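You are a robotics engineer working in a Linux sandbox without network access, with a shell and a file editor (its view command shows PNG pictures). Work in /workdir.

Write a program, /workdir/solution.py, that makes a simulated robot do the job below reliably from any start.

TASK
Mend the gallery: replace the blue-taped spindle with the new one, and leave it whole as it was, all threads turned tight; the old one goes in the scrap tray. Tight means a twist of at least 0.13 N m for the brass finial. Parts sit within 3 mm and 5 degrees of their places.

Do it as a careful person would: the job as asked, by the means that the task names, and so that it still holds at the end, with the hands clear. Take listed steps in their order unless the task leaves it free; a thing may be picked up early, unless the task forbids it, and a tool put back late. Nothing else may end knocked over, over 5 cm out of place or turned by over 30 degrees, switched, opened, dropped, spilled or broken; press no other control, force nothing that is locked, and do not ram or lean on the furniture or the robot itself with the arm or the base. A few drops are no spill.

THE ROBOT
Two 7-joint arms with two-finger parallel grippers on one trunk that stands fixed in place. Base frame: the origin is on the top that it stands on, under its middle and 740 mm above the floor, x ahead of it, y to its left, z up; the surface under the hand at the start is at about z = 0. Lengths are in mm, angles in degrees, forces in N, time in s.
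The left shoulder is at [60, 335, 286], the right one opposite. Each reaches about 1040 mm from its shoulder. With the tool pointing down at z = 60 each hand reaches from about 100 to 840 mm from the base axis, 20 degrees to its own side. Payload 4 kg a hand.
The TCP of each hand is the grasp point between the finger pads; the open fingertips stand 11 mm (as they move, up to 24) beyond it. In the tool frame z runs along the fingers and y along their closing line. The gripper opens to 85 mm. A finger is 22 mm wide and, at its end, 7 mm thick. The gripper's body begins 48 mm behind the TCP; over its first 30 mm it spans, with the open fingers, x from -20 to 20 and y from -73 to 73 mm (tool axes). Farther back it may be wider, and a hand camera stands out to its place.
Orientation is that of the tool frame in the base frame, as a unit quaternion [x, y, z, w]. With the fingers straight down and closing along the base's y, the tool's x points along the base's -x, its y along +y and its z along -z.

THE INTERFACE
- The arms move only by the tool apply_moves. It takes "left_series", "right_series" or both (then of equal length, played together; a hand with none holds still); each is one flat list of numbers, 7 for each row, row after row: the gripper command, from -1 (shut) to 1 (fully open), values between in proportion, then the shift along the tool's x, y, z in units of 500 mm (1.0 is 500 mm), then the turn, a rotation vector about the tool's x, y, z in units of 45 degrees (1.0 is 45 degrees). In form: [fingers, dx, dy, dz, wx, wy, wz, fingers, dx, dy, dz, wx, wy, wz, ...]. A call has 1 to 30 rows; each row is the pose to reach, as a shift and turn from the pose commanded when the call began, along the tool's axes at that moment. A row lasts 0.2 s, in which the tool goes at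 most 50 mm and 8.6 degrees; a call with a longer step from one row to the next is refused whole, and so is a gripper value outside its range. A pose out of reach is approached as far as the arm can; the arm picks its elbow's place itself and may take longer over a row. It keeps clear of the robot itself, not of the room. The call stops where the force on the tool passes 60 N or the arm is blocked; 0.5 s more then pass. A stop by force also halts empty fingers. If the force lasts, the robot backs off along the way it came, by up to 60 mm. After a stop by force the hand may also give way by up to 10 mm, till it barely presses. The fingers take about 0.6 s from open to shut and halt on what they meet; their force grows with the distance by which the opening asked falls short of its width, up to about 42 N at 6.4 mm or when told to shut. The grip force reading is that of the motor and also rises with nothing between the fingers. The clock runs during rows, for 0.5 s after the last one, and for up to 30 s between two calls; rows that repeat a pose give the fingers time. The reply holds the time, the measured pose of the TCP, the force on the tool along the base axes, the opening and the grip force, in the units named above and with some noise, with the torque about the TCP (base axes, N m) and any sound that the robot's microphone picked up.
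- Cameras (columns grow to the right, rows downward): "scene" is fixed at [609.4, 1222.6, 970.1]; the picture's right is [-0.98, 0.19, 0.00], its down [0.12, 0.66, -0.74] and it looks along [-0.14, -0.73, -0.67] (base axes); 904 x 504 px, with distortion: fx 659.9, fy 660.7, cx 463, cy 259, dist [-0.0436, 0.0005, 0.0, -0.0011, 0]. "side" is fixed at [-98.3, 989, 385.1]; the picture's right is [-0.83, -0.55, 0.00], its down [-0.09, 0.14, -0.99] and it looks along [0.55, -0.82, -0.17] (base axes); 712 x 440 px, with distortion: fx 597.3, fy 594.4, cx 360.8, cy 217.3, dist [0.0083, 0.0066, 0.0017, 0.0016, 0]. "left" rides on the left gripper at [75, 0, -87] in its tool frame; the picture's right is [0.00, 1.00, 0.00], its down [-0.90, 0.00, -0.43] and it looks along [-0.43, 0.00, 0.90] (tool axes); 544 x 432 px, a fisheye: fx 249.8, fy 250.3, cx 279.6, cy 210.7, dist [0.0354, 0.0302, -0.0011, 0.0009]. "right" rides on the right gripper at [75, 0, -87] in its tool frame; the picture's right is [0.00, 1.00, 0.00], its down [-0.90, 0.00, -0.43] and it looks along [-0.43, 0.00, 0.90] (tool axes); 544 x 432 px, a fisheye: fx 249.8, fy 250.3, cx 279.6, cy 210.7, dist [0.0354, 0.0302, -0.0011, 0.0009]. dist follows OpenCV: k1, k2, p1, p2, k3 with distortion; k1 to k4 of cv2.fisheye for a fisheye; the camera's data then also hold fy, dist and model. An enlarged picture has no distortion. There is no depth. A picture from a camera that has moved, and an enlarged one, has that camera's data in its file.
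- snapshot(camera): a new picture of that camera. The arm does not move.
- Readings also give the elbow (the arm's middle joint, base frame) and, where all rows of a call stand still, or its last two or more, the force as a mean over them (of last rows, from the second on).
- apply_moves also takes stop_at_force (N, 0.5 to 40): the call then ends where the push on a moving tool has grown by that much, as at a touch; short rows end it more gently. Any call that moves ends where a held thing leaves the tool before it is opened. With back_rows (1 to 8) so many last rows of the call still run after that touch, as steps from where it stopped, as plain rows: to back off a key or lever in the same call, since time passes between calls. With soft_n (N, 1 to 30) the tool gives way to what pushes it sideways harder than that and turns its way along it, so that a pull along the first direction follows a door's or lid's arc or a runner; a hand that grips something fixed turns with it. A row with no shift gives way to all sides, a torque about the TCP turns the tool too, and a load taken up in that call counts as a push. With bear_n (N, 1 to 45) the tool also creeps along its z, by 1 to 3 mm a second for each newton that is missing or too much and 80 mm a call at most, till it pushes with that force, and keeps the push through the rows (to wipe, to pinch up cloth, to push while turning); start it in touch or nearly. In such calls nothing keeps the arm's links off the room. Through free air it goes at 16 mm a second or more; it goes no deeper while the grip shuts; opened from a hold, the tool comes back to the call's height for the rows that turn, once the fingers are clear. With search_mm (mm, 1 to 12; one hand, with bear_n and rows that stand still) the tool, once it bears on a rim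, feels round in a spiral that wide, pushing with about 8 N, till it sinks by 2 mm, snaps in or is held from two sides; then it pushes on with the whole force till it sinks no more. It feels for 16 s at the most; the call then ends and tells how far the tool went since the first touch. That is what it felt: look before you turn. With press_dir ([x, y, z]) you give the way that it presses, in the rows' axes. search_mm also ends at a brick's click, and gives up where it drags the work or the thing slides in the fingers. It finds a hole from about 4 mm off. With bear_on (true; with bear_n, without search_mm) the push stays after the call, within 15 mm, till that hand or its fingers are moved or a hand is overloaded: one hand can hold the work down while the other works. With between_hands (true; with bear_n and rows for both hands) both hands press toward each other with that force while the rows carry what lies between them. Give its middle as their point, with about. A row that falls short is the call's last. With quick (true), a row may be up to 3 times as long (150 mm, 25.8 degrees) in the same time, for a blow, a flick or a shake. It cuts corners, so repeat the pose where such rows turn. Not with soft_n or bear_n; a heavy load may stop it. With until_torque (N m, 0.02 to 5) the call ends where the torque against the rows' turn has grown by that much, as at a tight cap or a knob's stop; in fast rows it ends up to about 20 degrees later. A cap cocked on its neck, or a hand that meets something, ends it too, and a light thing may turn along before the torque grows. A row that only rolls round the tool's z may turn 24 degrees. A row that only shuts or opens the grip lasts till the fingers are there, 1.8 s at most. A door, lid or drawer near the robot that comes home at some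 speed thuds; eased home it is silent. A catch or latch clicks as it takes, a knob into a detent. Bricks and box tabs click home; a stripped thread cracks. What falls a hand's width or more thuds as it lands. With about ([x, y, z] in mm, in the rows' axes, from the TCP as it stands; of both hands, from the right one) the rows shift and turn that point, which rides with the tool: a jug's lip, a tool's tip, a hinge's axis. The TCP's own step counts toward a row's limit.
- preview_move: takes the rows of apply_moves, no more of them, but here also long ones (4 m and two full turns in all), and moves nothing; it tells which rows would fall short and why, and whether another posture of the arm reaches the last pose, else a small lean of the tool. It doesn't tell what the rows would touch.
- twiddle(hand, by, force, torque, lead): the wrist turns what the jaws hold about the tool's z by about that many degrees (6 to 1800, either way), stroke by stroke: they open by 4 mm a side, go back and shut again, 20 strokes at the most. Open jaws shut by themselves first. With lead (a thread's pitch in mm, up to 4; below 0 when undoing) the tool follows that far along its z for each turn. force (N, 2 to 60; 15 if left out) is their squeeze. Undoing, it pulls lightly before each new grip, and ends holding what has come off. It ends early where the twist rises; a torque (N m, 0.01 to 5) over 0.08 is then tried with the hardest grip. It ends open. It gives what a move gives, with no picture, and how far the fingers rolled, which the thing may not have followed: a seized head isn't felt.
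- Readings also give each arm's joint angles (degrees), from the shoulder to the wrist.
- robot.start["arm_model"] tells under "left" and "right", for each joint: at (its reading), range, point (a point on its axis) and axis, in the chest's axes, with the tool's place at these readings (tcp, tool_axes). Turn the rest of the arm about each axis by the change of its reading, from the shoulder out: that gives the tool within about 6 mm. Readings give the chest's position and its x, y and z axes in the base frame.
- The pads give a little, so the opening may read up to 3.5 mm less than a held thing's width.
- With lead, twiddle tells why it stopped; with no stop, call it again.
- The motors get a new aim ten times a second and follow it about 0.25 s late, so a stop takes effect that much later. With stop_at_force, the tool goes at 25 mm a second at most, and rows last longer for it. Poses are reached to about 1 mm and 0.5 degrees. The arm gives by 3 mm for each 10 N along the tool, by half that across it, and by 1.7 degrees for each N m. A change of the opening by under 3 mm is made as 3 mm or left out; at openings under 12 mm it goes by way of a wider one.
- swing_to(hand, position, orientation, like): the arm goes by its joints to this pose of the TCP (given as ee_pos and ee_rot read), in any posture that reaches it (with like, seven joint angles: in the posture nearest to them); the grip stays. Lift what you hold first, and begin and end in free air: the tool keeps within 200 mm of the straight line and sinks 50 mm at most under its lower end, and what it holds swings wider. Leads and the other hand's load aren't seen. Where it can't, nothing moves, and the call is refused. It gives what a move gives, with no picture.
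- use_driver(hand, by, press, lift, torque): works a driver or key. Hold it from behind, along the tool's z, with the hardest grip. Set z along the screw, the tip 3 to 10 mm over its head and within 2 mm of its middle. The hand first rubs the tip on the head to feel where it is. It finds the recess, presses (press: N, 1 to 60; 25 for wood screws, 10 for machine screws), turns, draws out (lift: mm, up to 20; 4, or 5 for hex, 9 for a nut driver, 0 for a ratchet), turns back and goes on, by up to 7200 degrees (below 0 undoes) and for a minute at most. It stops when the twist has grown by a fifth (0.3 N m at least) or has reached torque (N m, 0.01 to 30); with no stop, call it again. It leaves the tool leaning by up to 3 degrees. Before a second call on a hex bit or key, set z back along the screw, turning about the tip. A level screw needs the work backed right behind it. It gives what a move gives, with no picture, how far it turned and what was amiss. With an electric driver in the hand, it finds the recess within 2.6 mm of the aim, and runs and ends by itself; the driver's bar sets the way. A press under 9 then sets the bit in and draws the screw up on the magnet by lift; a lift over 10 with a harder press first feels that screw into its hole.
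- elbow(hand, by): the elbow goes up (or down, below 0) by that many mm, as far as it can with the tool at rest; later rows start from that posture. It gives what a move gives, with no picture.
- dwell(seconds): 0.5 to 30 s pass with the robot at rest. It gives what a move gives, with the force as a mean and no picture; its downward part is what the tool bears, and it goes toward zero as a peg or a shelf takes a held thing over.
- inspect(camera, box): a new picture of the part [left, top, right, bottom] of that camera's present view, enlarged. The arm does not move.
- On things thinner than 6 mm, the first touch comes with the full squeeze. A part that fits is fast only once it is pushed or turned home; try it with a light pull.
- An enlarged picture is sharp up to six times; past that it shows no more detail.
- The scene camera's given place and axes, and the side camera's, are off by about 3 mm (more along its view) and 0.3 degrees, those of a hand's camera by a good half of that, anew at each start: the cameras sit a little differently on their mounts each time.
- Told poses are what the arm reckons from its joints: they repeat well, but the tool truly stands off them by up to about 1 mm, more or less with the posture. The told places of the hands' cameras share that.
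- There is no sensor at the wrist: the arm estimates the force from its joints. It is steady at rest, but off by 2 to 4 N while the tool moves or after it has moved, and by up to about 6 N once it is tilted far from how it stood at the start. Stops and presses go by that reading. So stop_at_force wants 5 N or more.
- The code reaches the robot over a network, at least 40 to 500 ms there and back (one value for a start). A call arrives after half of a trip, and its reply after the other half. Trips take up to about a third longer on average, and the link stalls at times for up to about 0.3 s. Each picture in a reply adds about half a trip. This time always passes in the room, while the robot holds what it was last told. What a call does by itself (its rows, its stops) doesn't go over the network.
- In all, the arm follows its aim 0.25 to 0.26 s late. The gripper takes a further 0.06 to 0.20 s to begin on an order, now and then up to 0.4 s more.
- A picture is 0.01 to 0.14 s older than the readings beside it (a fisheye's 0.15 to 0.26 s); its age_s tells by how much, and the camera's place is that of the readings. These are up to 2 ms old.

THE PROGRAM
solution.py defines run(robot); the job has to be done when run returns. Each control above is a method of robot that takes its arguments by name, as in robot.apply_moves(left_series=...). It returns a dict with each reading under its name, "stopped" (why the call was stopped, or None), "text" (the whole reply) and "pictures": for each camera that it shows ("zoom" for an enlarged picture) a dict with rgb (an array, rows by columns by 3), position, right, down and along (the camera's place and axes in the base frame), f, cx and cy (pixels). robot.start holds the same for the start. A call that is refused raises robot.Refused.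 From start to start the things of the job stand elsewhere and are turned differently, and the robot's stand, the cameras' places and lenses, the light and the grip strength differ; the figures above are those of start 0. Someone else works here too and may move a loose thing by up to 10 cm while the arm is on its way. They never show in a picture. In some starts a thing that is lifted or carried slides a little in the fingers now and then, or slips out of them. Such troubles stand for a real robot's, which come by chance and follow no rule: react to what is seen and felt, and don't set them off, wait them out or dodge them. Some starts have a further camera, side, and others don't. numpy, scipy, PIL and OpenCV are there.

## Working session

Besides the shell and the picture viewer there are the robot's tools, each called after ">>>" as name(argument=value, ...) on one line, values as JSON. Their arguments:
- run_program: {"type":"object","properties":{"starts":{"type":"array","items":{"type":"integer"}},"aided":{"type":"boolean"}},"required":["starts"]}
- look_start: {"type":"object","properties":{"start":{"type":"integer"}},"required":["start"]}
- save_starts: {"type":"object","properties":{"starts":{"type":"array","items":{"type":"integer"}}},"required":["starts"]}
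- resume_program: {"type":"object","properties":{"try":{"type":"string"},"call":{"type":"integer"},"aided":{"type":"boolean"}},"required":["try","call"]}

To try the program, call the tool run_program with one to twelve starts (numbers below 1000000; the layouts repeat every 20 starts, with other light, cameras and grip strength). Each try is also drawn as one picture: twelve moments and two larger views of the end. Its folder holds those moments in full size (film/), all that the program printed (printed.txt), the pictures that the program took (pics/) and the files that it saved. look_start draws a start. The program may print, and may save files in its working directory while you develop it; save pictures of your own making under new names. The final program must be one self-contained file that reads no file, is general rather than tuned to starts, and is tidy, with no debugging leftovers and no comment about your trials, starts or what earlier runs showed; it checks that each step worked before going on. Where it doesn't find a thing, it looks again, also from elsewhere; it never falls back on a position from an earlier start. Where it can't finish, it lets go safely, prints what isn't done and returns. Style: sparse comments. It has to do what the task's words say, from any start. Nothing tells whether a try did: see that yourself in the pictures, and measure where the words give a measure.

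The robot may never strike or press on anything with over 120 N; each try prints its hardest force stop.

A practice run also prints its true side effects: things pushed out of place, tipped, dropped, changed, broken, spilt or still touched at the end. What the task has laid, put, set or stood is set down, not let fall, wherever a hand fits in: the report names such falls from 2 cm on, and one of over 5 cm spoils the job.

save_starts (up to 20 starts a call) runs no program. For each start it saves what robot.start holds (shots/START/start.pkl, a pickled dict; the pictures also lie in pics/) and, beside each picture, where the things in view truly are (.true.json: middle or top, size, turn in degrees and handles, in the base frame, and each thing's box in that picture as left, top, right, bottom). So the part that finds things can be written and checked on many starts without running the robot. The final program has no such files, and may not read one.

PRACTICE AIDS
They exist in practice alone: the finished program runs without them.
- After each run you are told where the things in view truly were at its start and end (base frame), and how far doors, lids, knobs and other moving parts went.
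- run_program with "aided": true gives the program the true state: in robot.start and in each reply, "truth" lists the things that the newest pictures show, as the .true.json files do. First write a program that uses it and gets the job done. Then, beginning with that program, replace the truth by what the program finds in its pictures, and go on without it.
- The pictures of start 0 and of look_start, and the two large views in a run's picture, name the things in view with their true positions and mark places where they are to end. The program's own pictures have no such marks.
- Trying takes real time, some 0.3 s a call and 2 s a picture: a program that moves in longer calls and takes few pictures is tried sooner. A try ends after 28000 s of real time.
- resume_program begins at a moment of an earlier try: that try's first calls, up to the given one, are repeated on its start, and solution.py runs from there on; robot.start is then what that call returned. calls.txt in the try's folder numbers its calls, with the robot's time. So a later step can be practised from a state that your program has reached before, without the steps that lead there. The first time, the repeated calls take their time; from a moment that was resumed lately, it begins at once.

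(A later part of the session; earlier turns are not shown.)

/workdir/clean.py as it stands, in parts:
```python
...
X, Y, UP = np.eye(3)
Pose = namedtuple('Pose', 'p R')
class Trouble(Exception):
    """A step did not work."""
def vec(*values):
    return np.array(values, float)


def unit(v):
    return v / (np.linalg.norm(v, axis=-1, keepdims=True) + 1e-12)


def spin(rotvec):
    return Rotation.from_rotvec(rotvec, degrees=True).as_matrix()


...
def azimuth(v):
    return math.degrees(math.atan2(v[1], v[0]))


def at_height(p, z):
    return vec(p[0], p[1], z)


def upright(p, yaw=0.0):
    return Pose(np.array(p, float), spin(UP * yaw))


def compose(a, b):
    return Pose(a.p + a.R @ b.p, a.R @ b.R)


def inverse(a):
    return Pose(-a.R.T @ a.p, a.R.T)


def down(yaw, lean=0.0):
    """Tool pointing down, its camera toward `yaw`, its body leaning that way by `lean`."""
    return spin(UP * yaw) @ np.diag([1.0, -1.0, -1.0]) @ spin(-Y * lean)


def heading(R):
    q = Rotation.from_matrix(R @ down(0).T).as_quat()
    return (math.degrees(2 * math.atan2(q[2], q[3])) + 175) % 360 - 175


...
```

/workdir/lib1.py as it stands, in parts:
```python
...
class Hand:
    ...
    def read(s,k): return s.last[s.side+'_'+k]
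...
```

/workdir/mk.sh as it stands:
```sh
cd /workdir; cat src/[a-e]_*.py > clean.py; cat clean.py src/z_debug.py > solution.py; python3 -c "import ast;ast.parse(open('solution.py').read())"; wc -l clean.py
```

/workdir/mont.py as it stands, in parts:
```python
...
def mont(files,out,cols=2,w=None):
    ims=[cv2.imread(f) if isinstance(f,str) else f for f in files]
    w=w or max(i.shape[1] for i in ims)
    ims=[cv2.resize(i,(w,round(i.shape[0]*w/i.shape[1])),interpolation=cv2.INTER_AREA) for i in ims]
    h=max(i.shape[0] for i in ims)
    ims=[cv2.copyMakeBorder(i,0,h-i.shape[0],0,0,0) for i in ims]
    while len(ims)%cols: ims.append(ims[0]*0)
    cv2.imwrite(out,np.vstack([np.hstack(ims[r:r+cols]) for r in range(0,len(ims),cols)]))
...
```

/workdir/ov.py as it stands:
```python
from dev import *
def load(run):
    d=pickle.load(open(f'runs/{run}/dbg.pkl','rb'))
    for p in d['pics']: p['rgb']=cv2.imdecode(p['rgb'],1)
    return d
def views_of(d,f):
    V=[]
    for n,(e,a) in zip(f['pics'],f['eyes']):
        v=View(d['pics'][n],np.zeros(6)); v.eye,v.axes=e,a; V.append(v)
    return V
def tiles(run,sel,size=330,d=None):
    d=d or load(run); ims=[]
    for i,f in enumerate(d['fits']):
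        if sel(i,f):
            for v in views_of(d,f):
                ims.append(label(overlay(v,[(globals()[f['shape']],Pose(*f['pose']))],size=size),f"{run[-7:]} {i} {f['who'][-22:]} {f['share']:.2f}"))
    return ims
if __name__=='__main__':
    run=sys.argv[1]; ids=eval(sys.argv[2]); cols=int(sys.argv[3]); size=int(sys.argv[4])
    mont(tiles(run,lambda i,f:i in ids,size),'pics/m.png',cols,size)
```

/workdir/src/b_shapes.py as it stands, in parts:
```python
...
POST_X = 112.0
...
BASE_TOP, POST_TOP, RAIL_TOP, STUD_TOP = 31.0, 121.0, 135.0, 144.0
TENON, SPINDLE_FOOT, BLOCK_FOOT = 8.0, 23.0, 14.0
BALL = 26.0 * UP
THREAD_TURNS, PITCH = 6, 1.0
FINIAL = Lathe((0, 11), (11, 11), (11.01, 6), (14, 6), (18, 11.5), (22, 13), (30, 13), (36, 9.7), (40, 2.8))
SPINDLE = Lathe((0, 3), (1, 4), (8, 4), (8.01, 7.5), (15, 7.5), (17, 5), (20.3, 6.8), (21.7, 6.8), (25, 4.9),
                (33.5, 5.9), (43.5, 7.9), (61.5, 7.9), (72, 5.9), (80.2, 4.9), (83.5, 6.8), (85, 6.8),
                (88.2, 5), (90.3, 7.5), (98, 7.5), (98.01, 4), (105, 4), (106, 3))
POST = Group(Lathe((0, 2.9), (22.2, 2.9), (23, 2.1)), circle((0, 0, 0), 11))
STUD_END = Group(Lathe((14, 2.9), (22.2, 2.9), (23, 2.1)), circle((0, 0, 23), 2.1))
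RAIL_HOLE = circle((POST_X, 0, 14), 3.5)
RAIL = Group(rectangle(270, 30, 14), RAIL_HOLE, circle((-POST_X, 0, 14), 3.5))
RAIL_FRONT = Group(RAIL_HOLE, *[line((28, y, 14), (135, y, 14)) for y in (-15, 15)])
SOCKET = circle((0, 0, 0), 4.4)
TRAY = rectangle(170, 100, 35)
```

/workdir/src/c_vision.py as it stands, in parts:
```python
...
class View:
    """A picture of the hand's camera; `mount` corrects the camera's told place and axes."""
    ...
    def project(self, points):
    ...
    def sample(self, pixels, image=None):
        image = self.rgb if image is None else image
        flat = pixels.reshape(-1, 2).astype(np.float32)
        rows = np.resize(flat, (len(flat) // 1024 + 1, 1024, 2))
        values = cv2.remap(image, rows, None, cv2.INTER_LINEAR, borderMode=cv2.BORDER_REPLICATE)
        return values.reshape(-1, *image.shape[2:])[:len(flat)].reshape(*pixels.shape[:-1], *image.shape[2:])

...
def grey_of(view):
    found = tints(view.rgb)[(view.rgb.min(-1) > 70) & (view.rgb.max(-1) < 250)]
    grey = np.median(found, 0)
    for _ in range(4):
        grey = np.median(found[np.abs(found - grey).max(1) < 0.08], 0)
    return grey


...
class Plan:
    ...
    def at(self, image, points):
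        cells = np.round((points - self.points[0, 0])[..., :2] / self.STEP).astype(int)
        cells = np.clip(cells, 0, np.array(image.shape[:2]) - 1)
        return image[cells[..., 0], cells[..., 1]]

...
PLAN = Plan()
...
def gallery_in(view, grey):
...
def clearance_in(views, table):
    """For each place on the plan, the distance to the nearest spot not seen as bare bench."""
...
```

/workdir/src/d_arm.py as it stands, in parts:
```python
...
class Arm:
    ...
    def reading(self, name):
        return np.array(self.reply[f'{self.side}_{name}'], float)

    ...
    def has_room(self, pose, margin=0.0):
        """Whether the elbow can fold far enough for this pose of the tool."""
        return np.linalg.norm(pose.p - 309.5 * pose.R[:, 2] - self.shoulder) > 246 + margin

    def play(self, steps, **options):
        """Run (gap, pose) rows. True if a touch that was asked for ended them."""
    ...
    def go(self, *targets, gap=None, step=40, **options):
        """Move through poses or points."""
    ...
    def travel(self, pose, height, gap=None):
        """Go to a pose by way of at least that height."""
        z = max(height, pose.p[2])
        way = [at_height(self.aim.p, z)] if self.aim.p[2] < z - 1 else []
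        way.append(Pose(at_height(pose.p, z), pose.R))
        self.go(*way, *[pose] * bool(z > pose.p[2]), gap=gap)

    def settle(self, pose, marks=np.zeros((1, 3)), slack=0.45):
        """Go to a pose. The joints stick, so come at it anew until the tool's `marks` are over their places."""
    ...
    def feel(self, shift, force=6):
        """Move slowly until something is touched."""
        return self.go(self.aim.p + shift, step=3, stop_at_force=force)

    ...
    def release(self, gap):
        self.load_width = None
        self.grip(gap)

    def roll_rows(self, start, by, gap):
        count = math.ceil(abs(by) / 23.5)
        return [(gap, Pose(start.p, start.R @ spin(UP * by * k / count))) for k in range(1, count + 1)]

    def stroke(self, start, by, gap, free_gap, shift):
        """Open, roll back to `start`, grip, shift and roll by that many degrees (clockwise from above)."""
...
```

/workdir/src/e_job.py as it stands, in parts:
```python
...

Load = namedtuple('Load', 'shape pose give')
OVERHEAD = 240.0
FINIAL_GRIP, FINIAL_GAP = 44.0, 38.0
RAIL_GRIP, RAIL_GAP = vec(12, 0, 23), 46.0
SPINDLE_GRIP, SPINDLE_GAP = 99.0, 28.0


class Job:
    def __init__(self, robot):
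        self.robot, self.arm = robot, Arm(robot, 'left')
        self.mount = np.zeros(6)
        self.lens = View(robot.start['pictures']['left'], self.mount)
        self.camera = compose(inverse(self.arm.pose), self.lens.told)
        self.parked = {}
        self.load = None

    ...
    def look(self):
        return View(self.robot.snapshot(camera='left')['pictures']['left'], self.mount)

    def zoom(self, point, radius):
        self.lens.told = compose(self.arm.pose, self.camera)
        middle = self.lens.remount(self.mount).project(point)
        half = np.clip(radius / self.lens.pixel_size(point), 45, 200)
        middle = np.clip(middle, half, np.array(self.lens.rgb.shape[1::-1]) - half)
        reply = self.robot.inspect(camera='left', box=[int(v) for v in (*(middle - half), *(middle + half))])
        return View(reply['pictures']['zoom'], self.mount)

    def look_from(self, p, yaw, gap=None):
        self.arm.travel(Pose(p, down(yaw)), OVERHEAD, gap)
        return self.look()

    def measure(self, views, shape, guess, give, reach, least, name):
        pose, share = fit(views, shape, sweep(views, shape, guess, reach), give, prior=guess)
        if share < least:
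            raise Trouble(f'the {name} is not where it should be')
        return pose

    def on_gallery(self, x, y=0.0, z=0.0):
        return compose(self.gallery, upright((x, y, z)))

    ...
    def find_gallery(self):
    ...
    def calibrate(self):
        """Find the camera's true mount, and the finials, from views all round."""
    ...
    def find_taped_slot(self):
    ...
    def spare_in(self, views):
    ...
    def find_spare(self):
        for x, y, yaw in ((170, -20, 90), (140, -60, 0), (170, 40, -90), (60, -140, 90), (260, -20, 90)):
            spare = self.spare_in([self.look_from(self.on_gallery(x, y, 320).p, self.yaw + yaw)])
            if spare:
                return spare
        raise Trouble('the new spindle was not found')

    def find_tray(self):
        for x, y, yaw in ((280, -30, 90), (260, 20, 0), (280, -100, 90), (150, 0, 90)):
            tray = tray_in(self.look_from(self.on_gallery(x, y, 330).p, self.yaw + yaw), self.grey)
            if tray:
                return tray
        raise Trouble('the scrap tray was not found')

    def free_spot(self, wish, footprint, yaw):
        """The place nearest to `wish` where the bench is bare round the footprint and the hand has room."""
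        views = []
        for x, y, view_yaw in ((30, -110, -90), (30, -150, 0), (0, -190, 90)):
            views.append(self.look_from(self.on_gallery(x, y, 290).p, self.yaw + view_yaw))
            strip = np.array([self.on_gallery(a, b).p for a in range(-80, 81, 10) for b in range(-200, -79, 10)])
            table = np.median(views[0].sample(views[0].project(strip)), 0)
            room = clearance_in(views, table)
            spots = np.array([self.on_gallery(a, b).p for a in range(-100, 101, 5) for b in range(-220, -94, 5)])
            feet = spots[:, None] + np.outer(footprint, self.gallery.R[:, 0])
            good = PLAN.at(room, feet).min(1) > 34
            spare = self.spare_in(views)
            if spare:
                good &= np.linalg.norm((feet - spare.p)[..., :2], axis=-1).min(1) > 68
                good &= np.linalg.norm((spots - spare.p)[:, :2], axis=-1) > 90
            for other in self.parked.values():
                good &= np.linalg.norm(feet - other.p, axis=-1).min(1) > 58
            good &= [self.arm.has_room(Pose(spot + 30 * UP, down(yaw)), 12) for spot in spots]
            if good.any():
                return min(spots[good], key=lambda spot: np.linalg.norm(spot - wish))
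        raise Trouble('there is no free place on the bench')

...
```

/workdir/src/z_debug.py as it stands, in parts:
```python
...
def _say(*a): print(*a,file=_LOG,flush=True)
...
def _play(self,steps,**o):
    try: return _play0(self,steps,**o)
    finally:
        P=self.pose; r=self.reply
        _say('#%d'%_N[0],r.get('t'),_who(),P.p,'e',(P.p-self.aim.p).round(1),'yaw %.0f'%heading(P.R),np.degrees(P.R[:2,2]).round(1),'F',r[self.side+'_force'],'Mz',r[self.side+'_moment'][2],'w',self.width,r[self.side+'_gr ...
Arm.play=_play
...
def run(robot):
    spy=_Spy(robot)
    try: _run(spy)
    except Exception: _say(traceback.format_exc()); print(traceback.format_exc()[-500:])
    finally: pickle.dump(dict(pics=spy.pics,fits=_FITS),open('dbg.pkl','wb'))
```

View /workdir/pics/m.png

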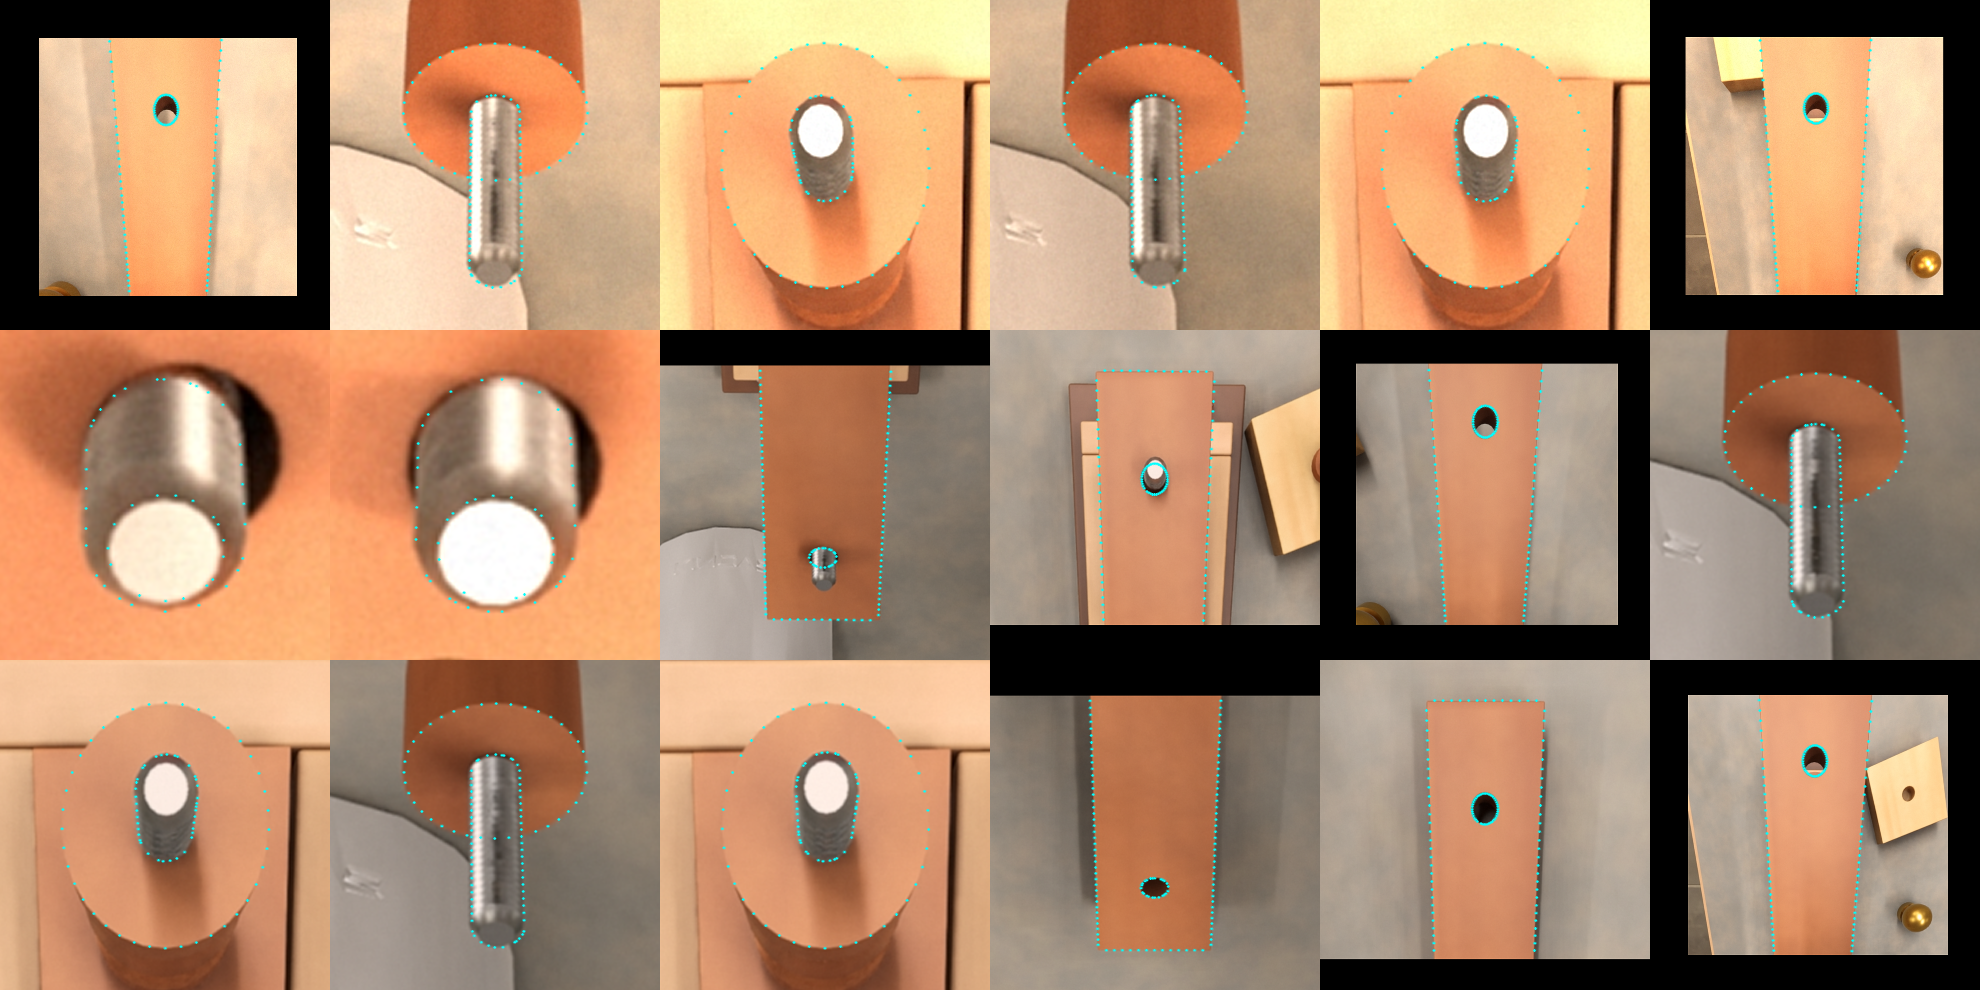

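```bash
cd /workdir; sed -i 's/(22.2, 2.9), (23, 2.1))/(22, 2.9), (23, 2))/g; s/circle((0, 0, 23), 2.1)/circle((0, 0, 23), 2)/' src/b_shapes.py
python3 - <<'E'
s=open('/workdir/src/e_job.py').read()
a=s.index("    def free_spot(")
head=s[:a]
head=head.replace('''FINIAL_GRIP, FINIAL_GAP = 44.0, 38.0
RAIL_GRIP, RAIL_GAP = vec(12, 0, 23), 46.0
SPINDLE_GRIP, SPINDLE_GAP = 99.0, 28.0
''','''FINIALS = {'far finial': POST_X, 'near finial': -POST_X}
FINIAL_GAP, RAIL_GAP, SPINDLE_GAP = 38.0, 46.0, 28.0
RAIL_GRIP, SPINDLE_GRIP = vec(8, 0, 23), 99.0
SEARCH = [0 * X, 0 * X] + [r * vec(math.cos(a), math.sin(a), 0) for r, count in ((1.2, 6), (2.4, 8))
                           for a in np.arange(count) * 2 * np.pi / count]
''').replace("Load = namedtuple('Load', 'shape pose give')","Load = namedtuple('Load', 'name shape pose')").replace('''        self.parked = {}
''','''        self.spots, self.seated = {}, {}
''')
tail='''    def measure_ends(self, shape, guess, offsets, z, radius, name):
        """Measure a long thing by its two ends; the far one, seen from straight above, sets its place."""
        ends = []
        for x, offset in zip((-POST_X, POST_X), offsets):
            end, part = compose(guess, upright((x, 0, z))).p, compose(guess, upright(offset))
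            pose = self.measure([self.zoom(end, radius)], shape, part, (3, 3, 0, 0, 0, 0), 5, 0.45, name)
            ends.append(end + pose.p - part.p)
        way = unit(ends[1] - ends[0])
        return upright(at_height(ends[1] - POST_X * way, guess.p[2]), azimuth(way))

    def measure_posts(self):
        self.arm.travel(Pose(self.on_gallery(RAIL_GRIP[0], z=225).p, down(self.yaw)), 215, 85)
        tops = [(x, 0, POST_TOP) for x in (-POST_X, POST_X)]
        self.gallery = self.measure_ends(POST, self.gallery, tops, POST_TOP + 10, 24, 'post')

    def footprint(self, name):
        return np.outer(np.arange(-120, 121, 10) if name == 'rail' else [0], self.gallery.R[:, 0])

    def choose_spot(self, name, views):
        """Bare bench for a part, on the robot's side of the gallery and with room for the hand."""
        def grid(xs, ys):
            return np.array([self.on_gallery(x, y).p for x in xs for y in ys])

        def apart(points, others):
            return np.linalg.norm((points[:, :, None] - others)[..., :2], axis=-1).min((1, 2))

        table = np.median(views[0].sample(views[0].project(grid(range(-80, 81, 10), range(-200, -79, 10)))), 0)
        spots = grid(range(-100, 151, 5), range(-230, -89, 5))
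        feet = spots[:, None] + self.footprint(name)
        good = PLAN.at(clearance_in(views, table), feet).min(1) > 30
        good &= [self.arm.has_room(Pose(spot + 25 * UP, down(0)), 2) for spot in spots]
        spare = self.spare_in(views)
        if spare:
            good &= (apart(feet, spare.p[None]) > 62) & (apart(spots[:, None], spare.p[None]) > 88)
        for other, spot in self.spots.items():
            if other != name:
                good &= apart(feet, spot + self.footprint(other)) > 54
        if not good.any():
            return None
        wish = self.on_gallery(0, -160).p if name == 'rail' else self.on_gallery(0.3 * FINIALS.get(name, 0), -98).p
        return min(spots[good], key=lambda spot: np.linalg.norm(spot - wish))

    def free_spot(self, name):
        views = []
        for x, y, yaw in ((30, -110, -90), (30, -150, 0), (0, -190, 90)):
            views.append(self.look_from(self.on_gallery(x, y, 290).p, self.yaw + yaw))
            spot = self.choose_spot(name, views)
            if spot is not None:
                self.spots[name] = spot
                return spot
        raise Trouble(f'there is no free place on the bench for the {name}')

    # ---- handling

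    def take(self, name, shape, pose, width):
        self.arm.take(width, name)
        self.load = Load(name, shape, compose(inverse(self.arm.pose), pose))

    def load_pose(self):
        return compose(self.arm.pose, self.load.pose)

    def tool_for(self, goal, R=None):
        """The pose of the tool that puts the held part at `goal`; a turned part may face any way."""
        if self.load.shape is RAIL_FRONT:
            return compose(goal, inverse(self.load.pose))
        R = self.arm.aim.R if R is None else R
        R = Rotation.align_vectors([goal.R[:, 2]], [R @ self.load.pose.R[:, 2]])[0].as_matrix() @ R
        return Pose(goal.p - R @ self.load.pose.p, R)

    def check_load(self, shape=None, give=None):
        """See how the held part lies in the fingers now. Returns how far it has moved in them."""
        guess, shape = self.load_pose(), shape or self.load.shape
        if self.load.shape is RAIL_FRONT:
            view = self.zoom(compose(guess, upright((POST_X - 20, 0, 14))).p, 36)
            give = give or (3, 0.5, 1, 0.1, 2, 0.5)
        else:
            view = self.zoom(guess.p + guess.R[:, 2] * shape.length * 0.5, 30)
            give = (2, 2, 2, 3, 3, 0)
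        pose = self.measure([view], shape, guess, give, 5, 0.4, self.load.name)
        self.load = self.load._replace(pose=compose(inverse(self.arm.pose), pose))
        return np.linalg.norm(pose.p - guess.p)

    def proud(self, goal):
        return self.load_pose().p[2] - goal.p[2]

    def let_go(self, gap):
        self.load = None
        self.arm.release(gap)
        self.arm.go(self.arm.aim.p - 45 * self.arm.aim.R[:, 2], step=15)

    def reach_in(self, tool, gap, name):
        """Come down the last stretch along the fingers, feeling for anything in the way."""
        self.arm.go(Pose(tool.p - 32 * tool.R[:, 2], tool.R), gap=gap)
        if self.arm.go(tool.p, step=5, stop_at_force=10):
            raise Trouble(f'something is in the way to the {name}')
        self.arm.settle(tool, slack=0.7)

    def set_down(self, spot, yaw, gap):
        goal = upright(spot, self.yaw)
        self.arm.travel(self.tool_for(upright(spot + 45 * UP, self.yaw), down(yaw)), OVERHEAD)
        self.check_load()
        self.arm.go(self.tool_for(upright(spot + 8 * UP, self.yaw)))
        if not self.arm.feel(-14 * UP) or abs(self.proud(goal)) > 5:
            raise Trouble(f'the {self.load.name} did not come down on the bench')
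        self.let_go(gap)

    def seat(self, locate, lead_in, slack):
        """Lower the held turned part into its place; where it stands proud, look again and feel round."""
        hover = self.arm.aim
        for shift in SEARCH:
            goal = locate()
            self.check_load()
            self.arm.settle(self.tool_for(upright(goal.p + shift + (lead_in + 3) * UP)), self.load.pose.p[None])
            self.arm.feel(-(lead_in + 8) * UP)
            if self.proud(goal) < slack:
                return goal
            self.arm.go(self.arm.aim.p + 10 * UP, hover)
        raise Trouble(f'the {self.load.name} does not go into its place')

    # ---- finials

    def post_plan(self, name):
        """A finial's place, half the roll that keeps the camera off the arm's column, and the grip's height."""
        foot = self.on_gallery(FINIALS[name], z=RAIL_TOP).p
        half = 135 if np.linalg.norm((foot - self.arm.shoulder)[:2]) > 230 else 105
        return foot, half, 40.0 if self.arm.has_room(Pose(foot + 40 * UP, down(0))) else 45.0

    def over_ball(self, foot, height, yaw):
        """The grip on a finial, leaning away from the shoulder where the arm needs it."""
        outward = np.cross(UP, unit(at_height(foot - self.arm.shoulder, 0)))
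        for lean in np.arange(0, 8, 0.25):
            R = spin(outward * lean) @ down(yaw)
            tool = Pose(foot + BALL - (height - BALL[2]) * R[:, 2], R)
            if self.arm.has_room(tool):
                break
        return tool

    def measure_on_post(self, guess):
        """A finial's foot, height included, from two opposite sides."""
        views = []
        for yaw in (90, -90):
            self.arm.travel(Pose(at_height(guess, RAIL_TOP + 82), down(yaw)), 215, FINIAL_GAP)
            views.append(self.zoom(guess + BALL, 24))
        return self.measure(views, FINIAL, upright(guess), (3, 3, 3, 0, 0, 0), 5, 0.5, 'finial').p

    def turn_finial(self, name, foot, by):
        """Turn a finial stroke by stroke, following its thread; clockwise above zero."""
        _, half, height = self.post_plan(name)
        count = math.ceil(abs(by) / (2 * half))
        for k in range(count):
            start = self.over_ball(foot - UP * PITCH * by * k / count / 360, height, math.copysign(half, by))
            firm = by < 0 and k == 0
            self.arm.stroke(start, by / count, 0 if firm else 20, FINIAL_GAP, (-0.7 if by > 0 else 0.3) * UP)

    def unscrew(self, name):
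        foot, half, height = self.post_plan(name)
        for _ in range(4):
            foot = self.measure_on_post(foot)
            seated = self.seated.setdefault(name, foot[2])
            left = (THREAD_TURNS - (foot[2] - seated) / PITCH) * 360
            self.reach_in(self.over_ball(foot, height, -half), FINIAL_GAP, name)
            if left < 150:
                self.turn_finial(name, foot, -2 * half)
                self.take(name, FINIAL, upright(at_height(foot, RAIL_TOP + THREAD_TURNS * PITCH)), 26)
                self.arm.go(self.arm.aim.p + 12 * UP, step=4)
                return
            self.turn_finial(name, foot, 10 - left)
            self.let_go(FINIAL_GAP)
            foot = at_height(foot, seated + THREAD_TURNS * PITCH)
        raise Trouble(f'the {name} does not come loose')

    def park_finial(self, name):
        self.set_down(self.free_spot(name), self.yaw - 90, FINIAL_GAP)

    def pick_finial(self, name):
        guess, R = self.spots[name], down(self.yaw - 90)
        self.arm.travel(Pose(guess + 80 * UP, R), OVERHEAD, FINIAL_GAP)
        foot = self.measure([self.zoom(guess + BALL, 26)], FINIAL, upright(guess), (3, 3, 0, 0, 0, 0), 8, 0.55, name)
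        self.reach_in(Pose(foot.p + self.post_plan(name)[2] * UP, R), FINIAL_GAP, name)
        self.take(name, FINIAL, foot, 26)

    def start_finial(self, name):
        """Set the held finial on its stud and give it the first stroke."""
        foot, half, _ = self.post_plan(name)

        def locate():
            post = upright(at_height(foot, POST_TOP))
            post = self.measure([self.zoom(post.p + 18 * UP, 16)], STUD_END, post, (2, 2, 0, 0, 0, 0), 4, 0.5, 'stud')
            return upright(at_height(post.p, RAIL_TOP + THREAD_TURNS * PITCH))

        self.arm.travel(self.tool_for(upright(foot + 46 * UP), down(half)), OVERHEAD)
        goal = self.seat(locate, STUD_TOP - RAIL_TOP - THREAD_TURNS * PITCH, 1.5)
        self.load, self.arm.load_width = None, None
        pushed = Pose(self.arm.aim.p - 1.2 * UP, self.arm.aim.R)
        self.arm.play([(0, pushed)] + self.arm.roll_rows(pushed, 2 * half, 0))
        return goal.p - UP * PITCH * 2 * half / 360

    def tighten(self, name, foot):
        """Short strokes with the hardest grip; the pads slip before the thread can strip."""
        start = self.over_ball(at_height(foot, RAIL_TOP), self.post_plan(name)[2], 20)
        self.arm.stroke(start, 40, FINIAL_GAP, FINIAL_GAP, 0 * UP)
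        idle = self.arm.reading('moment')[2]
        for _ in range(5):
            self.arm.stroke(start, 40, 0, FINIAL_GAP, 0 * UP)
            if self.arm.reading('moment')[2] - idle > 0.2:
                return True
        return False

    def screw_on(self, name):
        foot = self.start_finial(name)
        left = (foot[2] - RAIL_TOP) / PITCH * 360
        for _ in range(4):
            self.turn_finial(name, foot, max(left - 5, 0))
            felt = self.tighten(name, foot)
            self.let_go(FINIAL_GAP)
            foot = self.measure_on_post(at_height(foot, RAIL_TOP))
            left = (foot[2] - self.seated[name]) / PITCH * 360
            if felt and left < 130:
                return
            self.reach_in(self.over_ball(foot, self.post_plan(name)[2], 0), FINIAL_GAP, name)
        self.let_go(FINIAL_GAP)
        raise Trouble(f'the {name} does not come tight')

    # ---- rail

    def take_rail(self, guess):
        self.arm.travel(compose(guess, Pose(RAIL_GRIP + 85 * UP, down(0))), 215, 85)
        rail = self.measure_ends(RAIL, guess, [(0, 0, 0)] * 2, 14, 40, 'rail')
        self.reach_in(compose(rail, Pose(RAIL_GRIP, down(0))), RAIL_GAP, 'rail')
        self.take('rail', RAIL_FRONT, rail, 30)
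        if self.arm.go(self.arm.aim.p + 32 * UP, step=5, stop_at_force=15):
            raise Trouble('the rail does not come free')

    def lift_rail(self):
        self.free_spot('rail')
        self.take_rail(self.on_gallery(0, z=POST_TOP))

    def park_rail(self):
        self.set_down(self.spots['rail'], self.yaw, RAIL_GAP)

    def pick_rail(self):
        self.measure_posts()
        self.take_rail(upright(self.spots['rail'], self.yaw))

    def fit_rail(self):
        """A rail that lands on a stud tips in the fingers; it is then laid down and taken anew."""
        home, level = self.on_gallery(0, z=POST_TOP), (3, 0.1, 0, 0, 0, 0)
        self.arm.travel(self.tool_for(self.on_gallery(0, -90, STUD_TOP + 25)), 190)
        self.check_load()
        self.arm.go(self.tool_for(self.on_gallery(0, 0, STUD_TOP + 25)))
        self.check_load(RAIL_HOLE, level)
        holes = np.array([compose(self.load.pose, upright(x * X)).p for x in (-POST_X, POST_X)])
        self.arm.settle(self.tool_for(self.on_gallery(0, 0, STUD_TOP + 4)), holes)
        if not self.arm.feel(-10 * UP) and self.check_load(RAIL_HOLE, level) < 0.45:
            self.arm.feel(-22 * UP, 8)
            if self.proud(home) < 3:
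                self.let_go(RAIL_GAP)
                return
        self.arm.go(at_height(self.arm.aim.p, STUD_TOP + 45), step=5)
        self.park_rail()
        raise Trouble('the rail does not go onto its studs')

    # ---- spindles

    def pull_old_spindle(self):
        self.measure_posts()
        old, R = self.on_gallery(self.slot, z=SPINDLE_FOOT), down(self.yaw + 90, 55)
        self.arm.travel(Pose(old.p + 92 * UP - 69 * R[:, 2], R), 215, SPINDLE_GAP)
        view = self.zoom(old.p + 60 * UP, 60)
        old = self.measure([view], SPINDLE, old, (1, 0.3, 0, 0, 0, 0), 2, 0.3, 'old spindle')
        self.reach_in(Pose(old.p + 92 * UP - 14 * R[:, 2], R), SPINDLE_GAP, 'old spindle')
        self.take('old spindle', SPINDLE, old, 15)
        self.arm.go(self.arm.aim.p + 20 * UP, step=5)
        self.arm.go(at_height(self.arm.aim.p, 270))

    def scrap(self):
        tray = self.find_tray()
        R = down(azimuth(tray.R[:, 0]) % 180 - 180, -35)
        spot = tray.p - 26 * unit(at_height(R[:, 0], 0)) - 14 * R[:, 2]
        self.arm.travel(Pose(spot + 110 * UP, R), 280)
        self.measure([self.look()], TRAY, tray, (2, 2, 0, 0, 0, 1), 4, 0.2, 'scrap tray')
        self.arm.go(spot + 30 * UP)
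        self.arm.feel(-25 * UP)
        self.let_go(SPINDLE_GAP)
        self.look_from(at_height(tray.p, 200), heading(R))

    def pull_spare(self):
        guess, R = self.find_spare(), down(self.yaw + 90)
        self.arm.travel(Pose(guess.p + 150 * UP, R), OVERHEAD, SPINDLE_GAP + 10)
        view = self.zoom(guess.p + 65 * UP, 36)
        spare = self.measure([view], SPINDLE, guess, (4, 4, 0, 1, 1, 0), 6, 0.5, 'new spindle')
        self.reach_in(Pose(spare.p + SPINDLE_GRIP * spare.R[:, 2], R), SPINDLE_GAP, 'new spindle')
        self.take('new spindle', SPINDLE, spare, 15)
        self.arm.go(self.arm.aim.p + 20 * UP, step=5)

    def fit_spare(self):
        mouth = self.on_gallery(self.slot, z=BASE_TOP)

        def locate():
            socket = self.measure([self.zoom(mouth.p, 16)], SOCKET, mouth, (2, 2, 0, 0, 0, 0), 3, 0.6, 'socket')
            return upright(socket.p - TENON * UP)

        self.arm.travel(self.tool_for(upright(mouth.p + 45 * UP)), 280)
        goal = self.seat(locate, TENON, 3.5)
        self.let_go(SPINDLE_GAP)
        self.measure([self.zoom(goal.p + 63 * UP, 36)], SPINDLE, goal, (1, 1, 1, 2, 2, 0), 2, 0.5, 'new spindle')

    # ---- the whole

    def make_room(self):
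        other = Arm(self.robot, 'right')
        other.go(at_height(other.aim.p, 400), Pose(vec(340, -300, 400), down(135)))

    def back_off(self):
        if not self.load:
            self.arm.release(max(self.arm.gap, self.arm.width + 12))
        self.arm.go(at_height(self.arm.aim.p, max(self.arm.aim.p[2], OVERHEAD)), step=20)

    def move(self, fetch, deliver, *args):
        """Fetch a part and deliver it, beginning again after a setback."""
        for tries_left in range(4, -1, -1):
            try:
                if not self.load:
                    fetch(*args)
                deliver(*args)
                return
            except Lost:
                raise
            except Trouble as trouble:
                print('again:', trouble)
                self.back_off()
                if not tries_left:
                    raise

    def mend(self):
        self.make_room()
        self.find_gallery()
        self.find_taped_slot()
        self.calibrate()
        spot = self.choose_spot('rail', self.wide)
        if spot is not None:
            self.spots['rail'] = spot
        for name in FINIALS:
            self.move(self.unscrew, self.park_finial, name)
        self.move(self.lift_rail, self.park_rail)
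        self.move(self.pull_old_spindle, self.scrap)
        self.move(self.pull_spare, self.fit_spare)
        self.move(self.pick_rail, self.fit_rail)
        for name in FINIALS:
            self.move(self.pick_finial, self.screw_on, name)
        self.look_from(self.on_gallery(60, 0, 330).p, 90, 85)


def run(robot):
    Job(robot).mend()
'''
open('/workdir/src/e_job.py','w').write(head+tail)
s=open('/workdir/src/z_debug.py').read()
s=s.replace("""    except Exception: _say(traceback.format_exc()); print(traceback.format_exc()[-500:])
""","""    except Exception as e:
        _say(traceback.format_exc()); print('EXC',repr(e)[:200],[f.name for f in traceback.extract_tb(e.__traceback__)][3:])
        if isinstance(e,Lost):
            J=_JOB[0]; J.load=None; J.arm.go(at_height(J.arm.aim.p,330))
            for x,y,yaw in ((40,-60,90),(40,-60,-90),(200,-40,0)): J.look_from(J.on_gallery(x,y,330).p,yaw,85)
""")
s+='''
_JOB=[]; _init0=Job.__init__
def _init(self,r): _JOB.append(self); _init0(self,r)
Job.__init__=_init
'''
s=s.replace("'yaw %.0f'","'yaw %.1f'")
open('/workdir/src/z_debug.py','w').write(s)
E
sh mk.sh
cat > v7.py <<'E'
from ov import *
exec(open('src/d_arm.py').read()); exec(open('src/e_job.py').read())
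class A: shoulder=vec(60,335,286); has_room=Arm.has_room
ims=[]
for run in ('016_start12','016_start1','016_start9'):
    d=load(run); J=Job.__new__(Job); J.arm=A(); J.spots={}
    V=[View(p,np.zeros(6)) for p in d['pics'][:5]]; J.grey=grey_of(V[0]); J.gallery=gallery_in(V[0],J.grey)
    for n in ('rail','far finial','near finial'):
        J.spots[n]=J.choose_spot(n,V[2:5]); print(run,n,(J.spots[n]-J.gallery.p).round() if J.spots[n] is not None else None)
    if run[-1]!='9':
        ims+=tiles(run,lambda i,f:f['shape']=='TRAY',500,d)
        ims+=[cv2.resize(p['rgb'][:,:,::-1],(500,397)) for p in d['pics'] if p['who']=='scrap_old_spindle/look']
mont(ims,'pics/m.png',3,500)
E
python3 v7.py
```

```text
1003 clean.py
016_start12 rail [  -1. -160.    0.]
016_start12 far finial [  34. -100.    0.]
016_start12 near finial [ -36. -100.    0.]
016_start1 rail [  -1. -160.    0.]
016_start1 far finial [  35. -100.    0.]
016_start1 near finial [ -35. -100.    0.]
016_start9 rail [   0. -160.    0.]
016_start9 far finial [  15. -100.    0.]
016_start9 near finial [ -34. -215.    0.]
```

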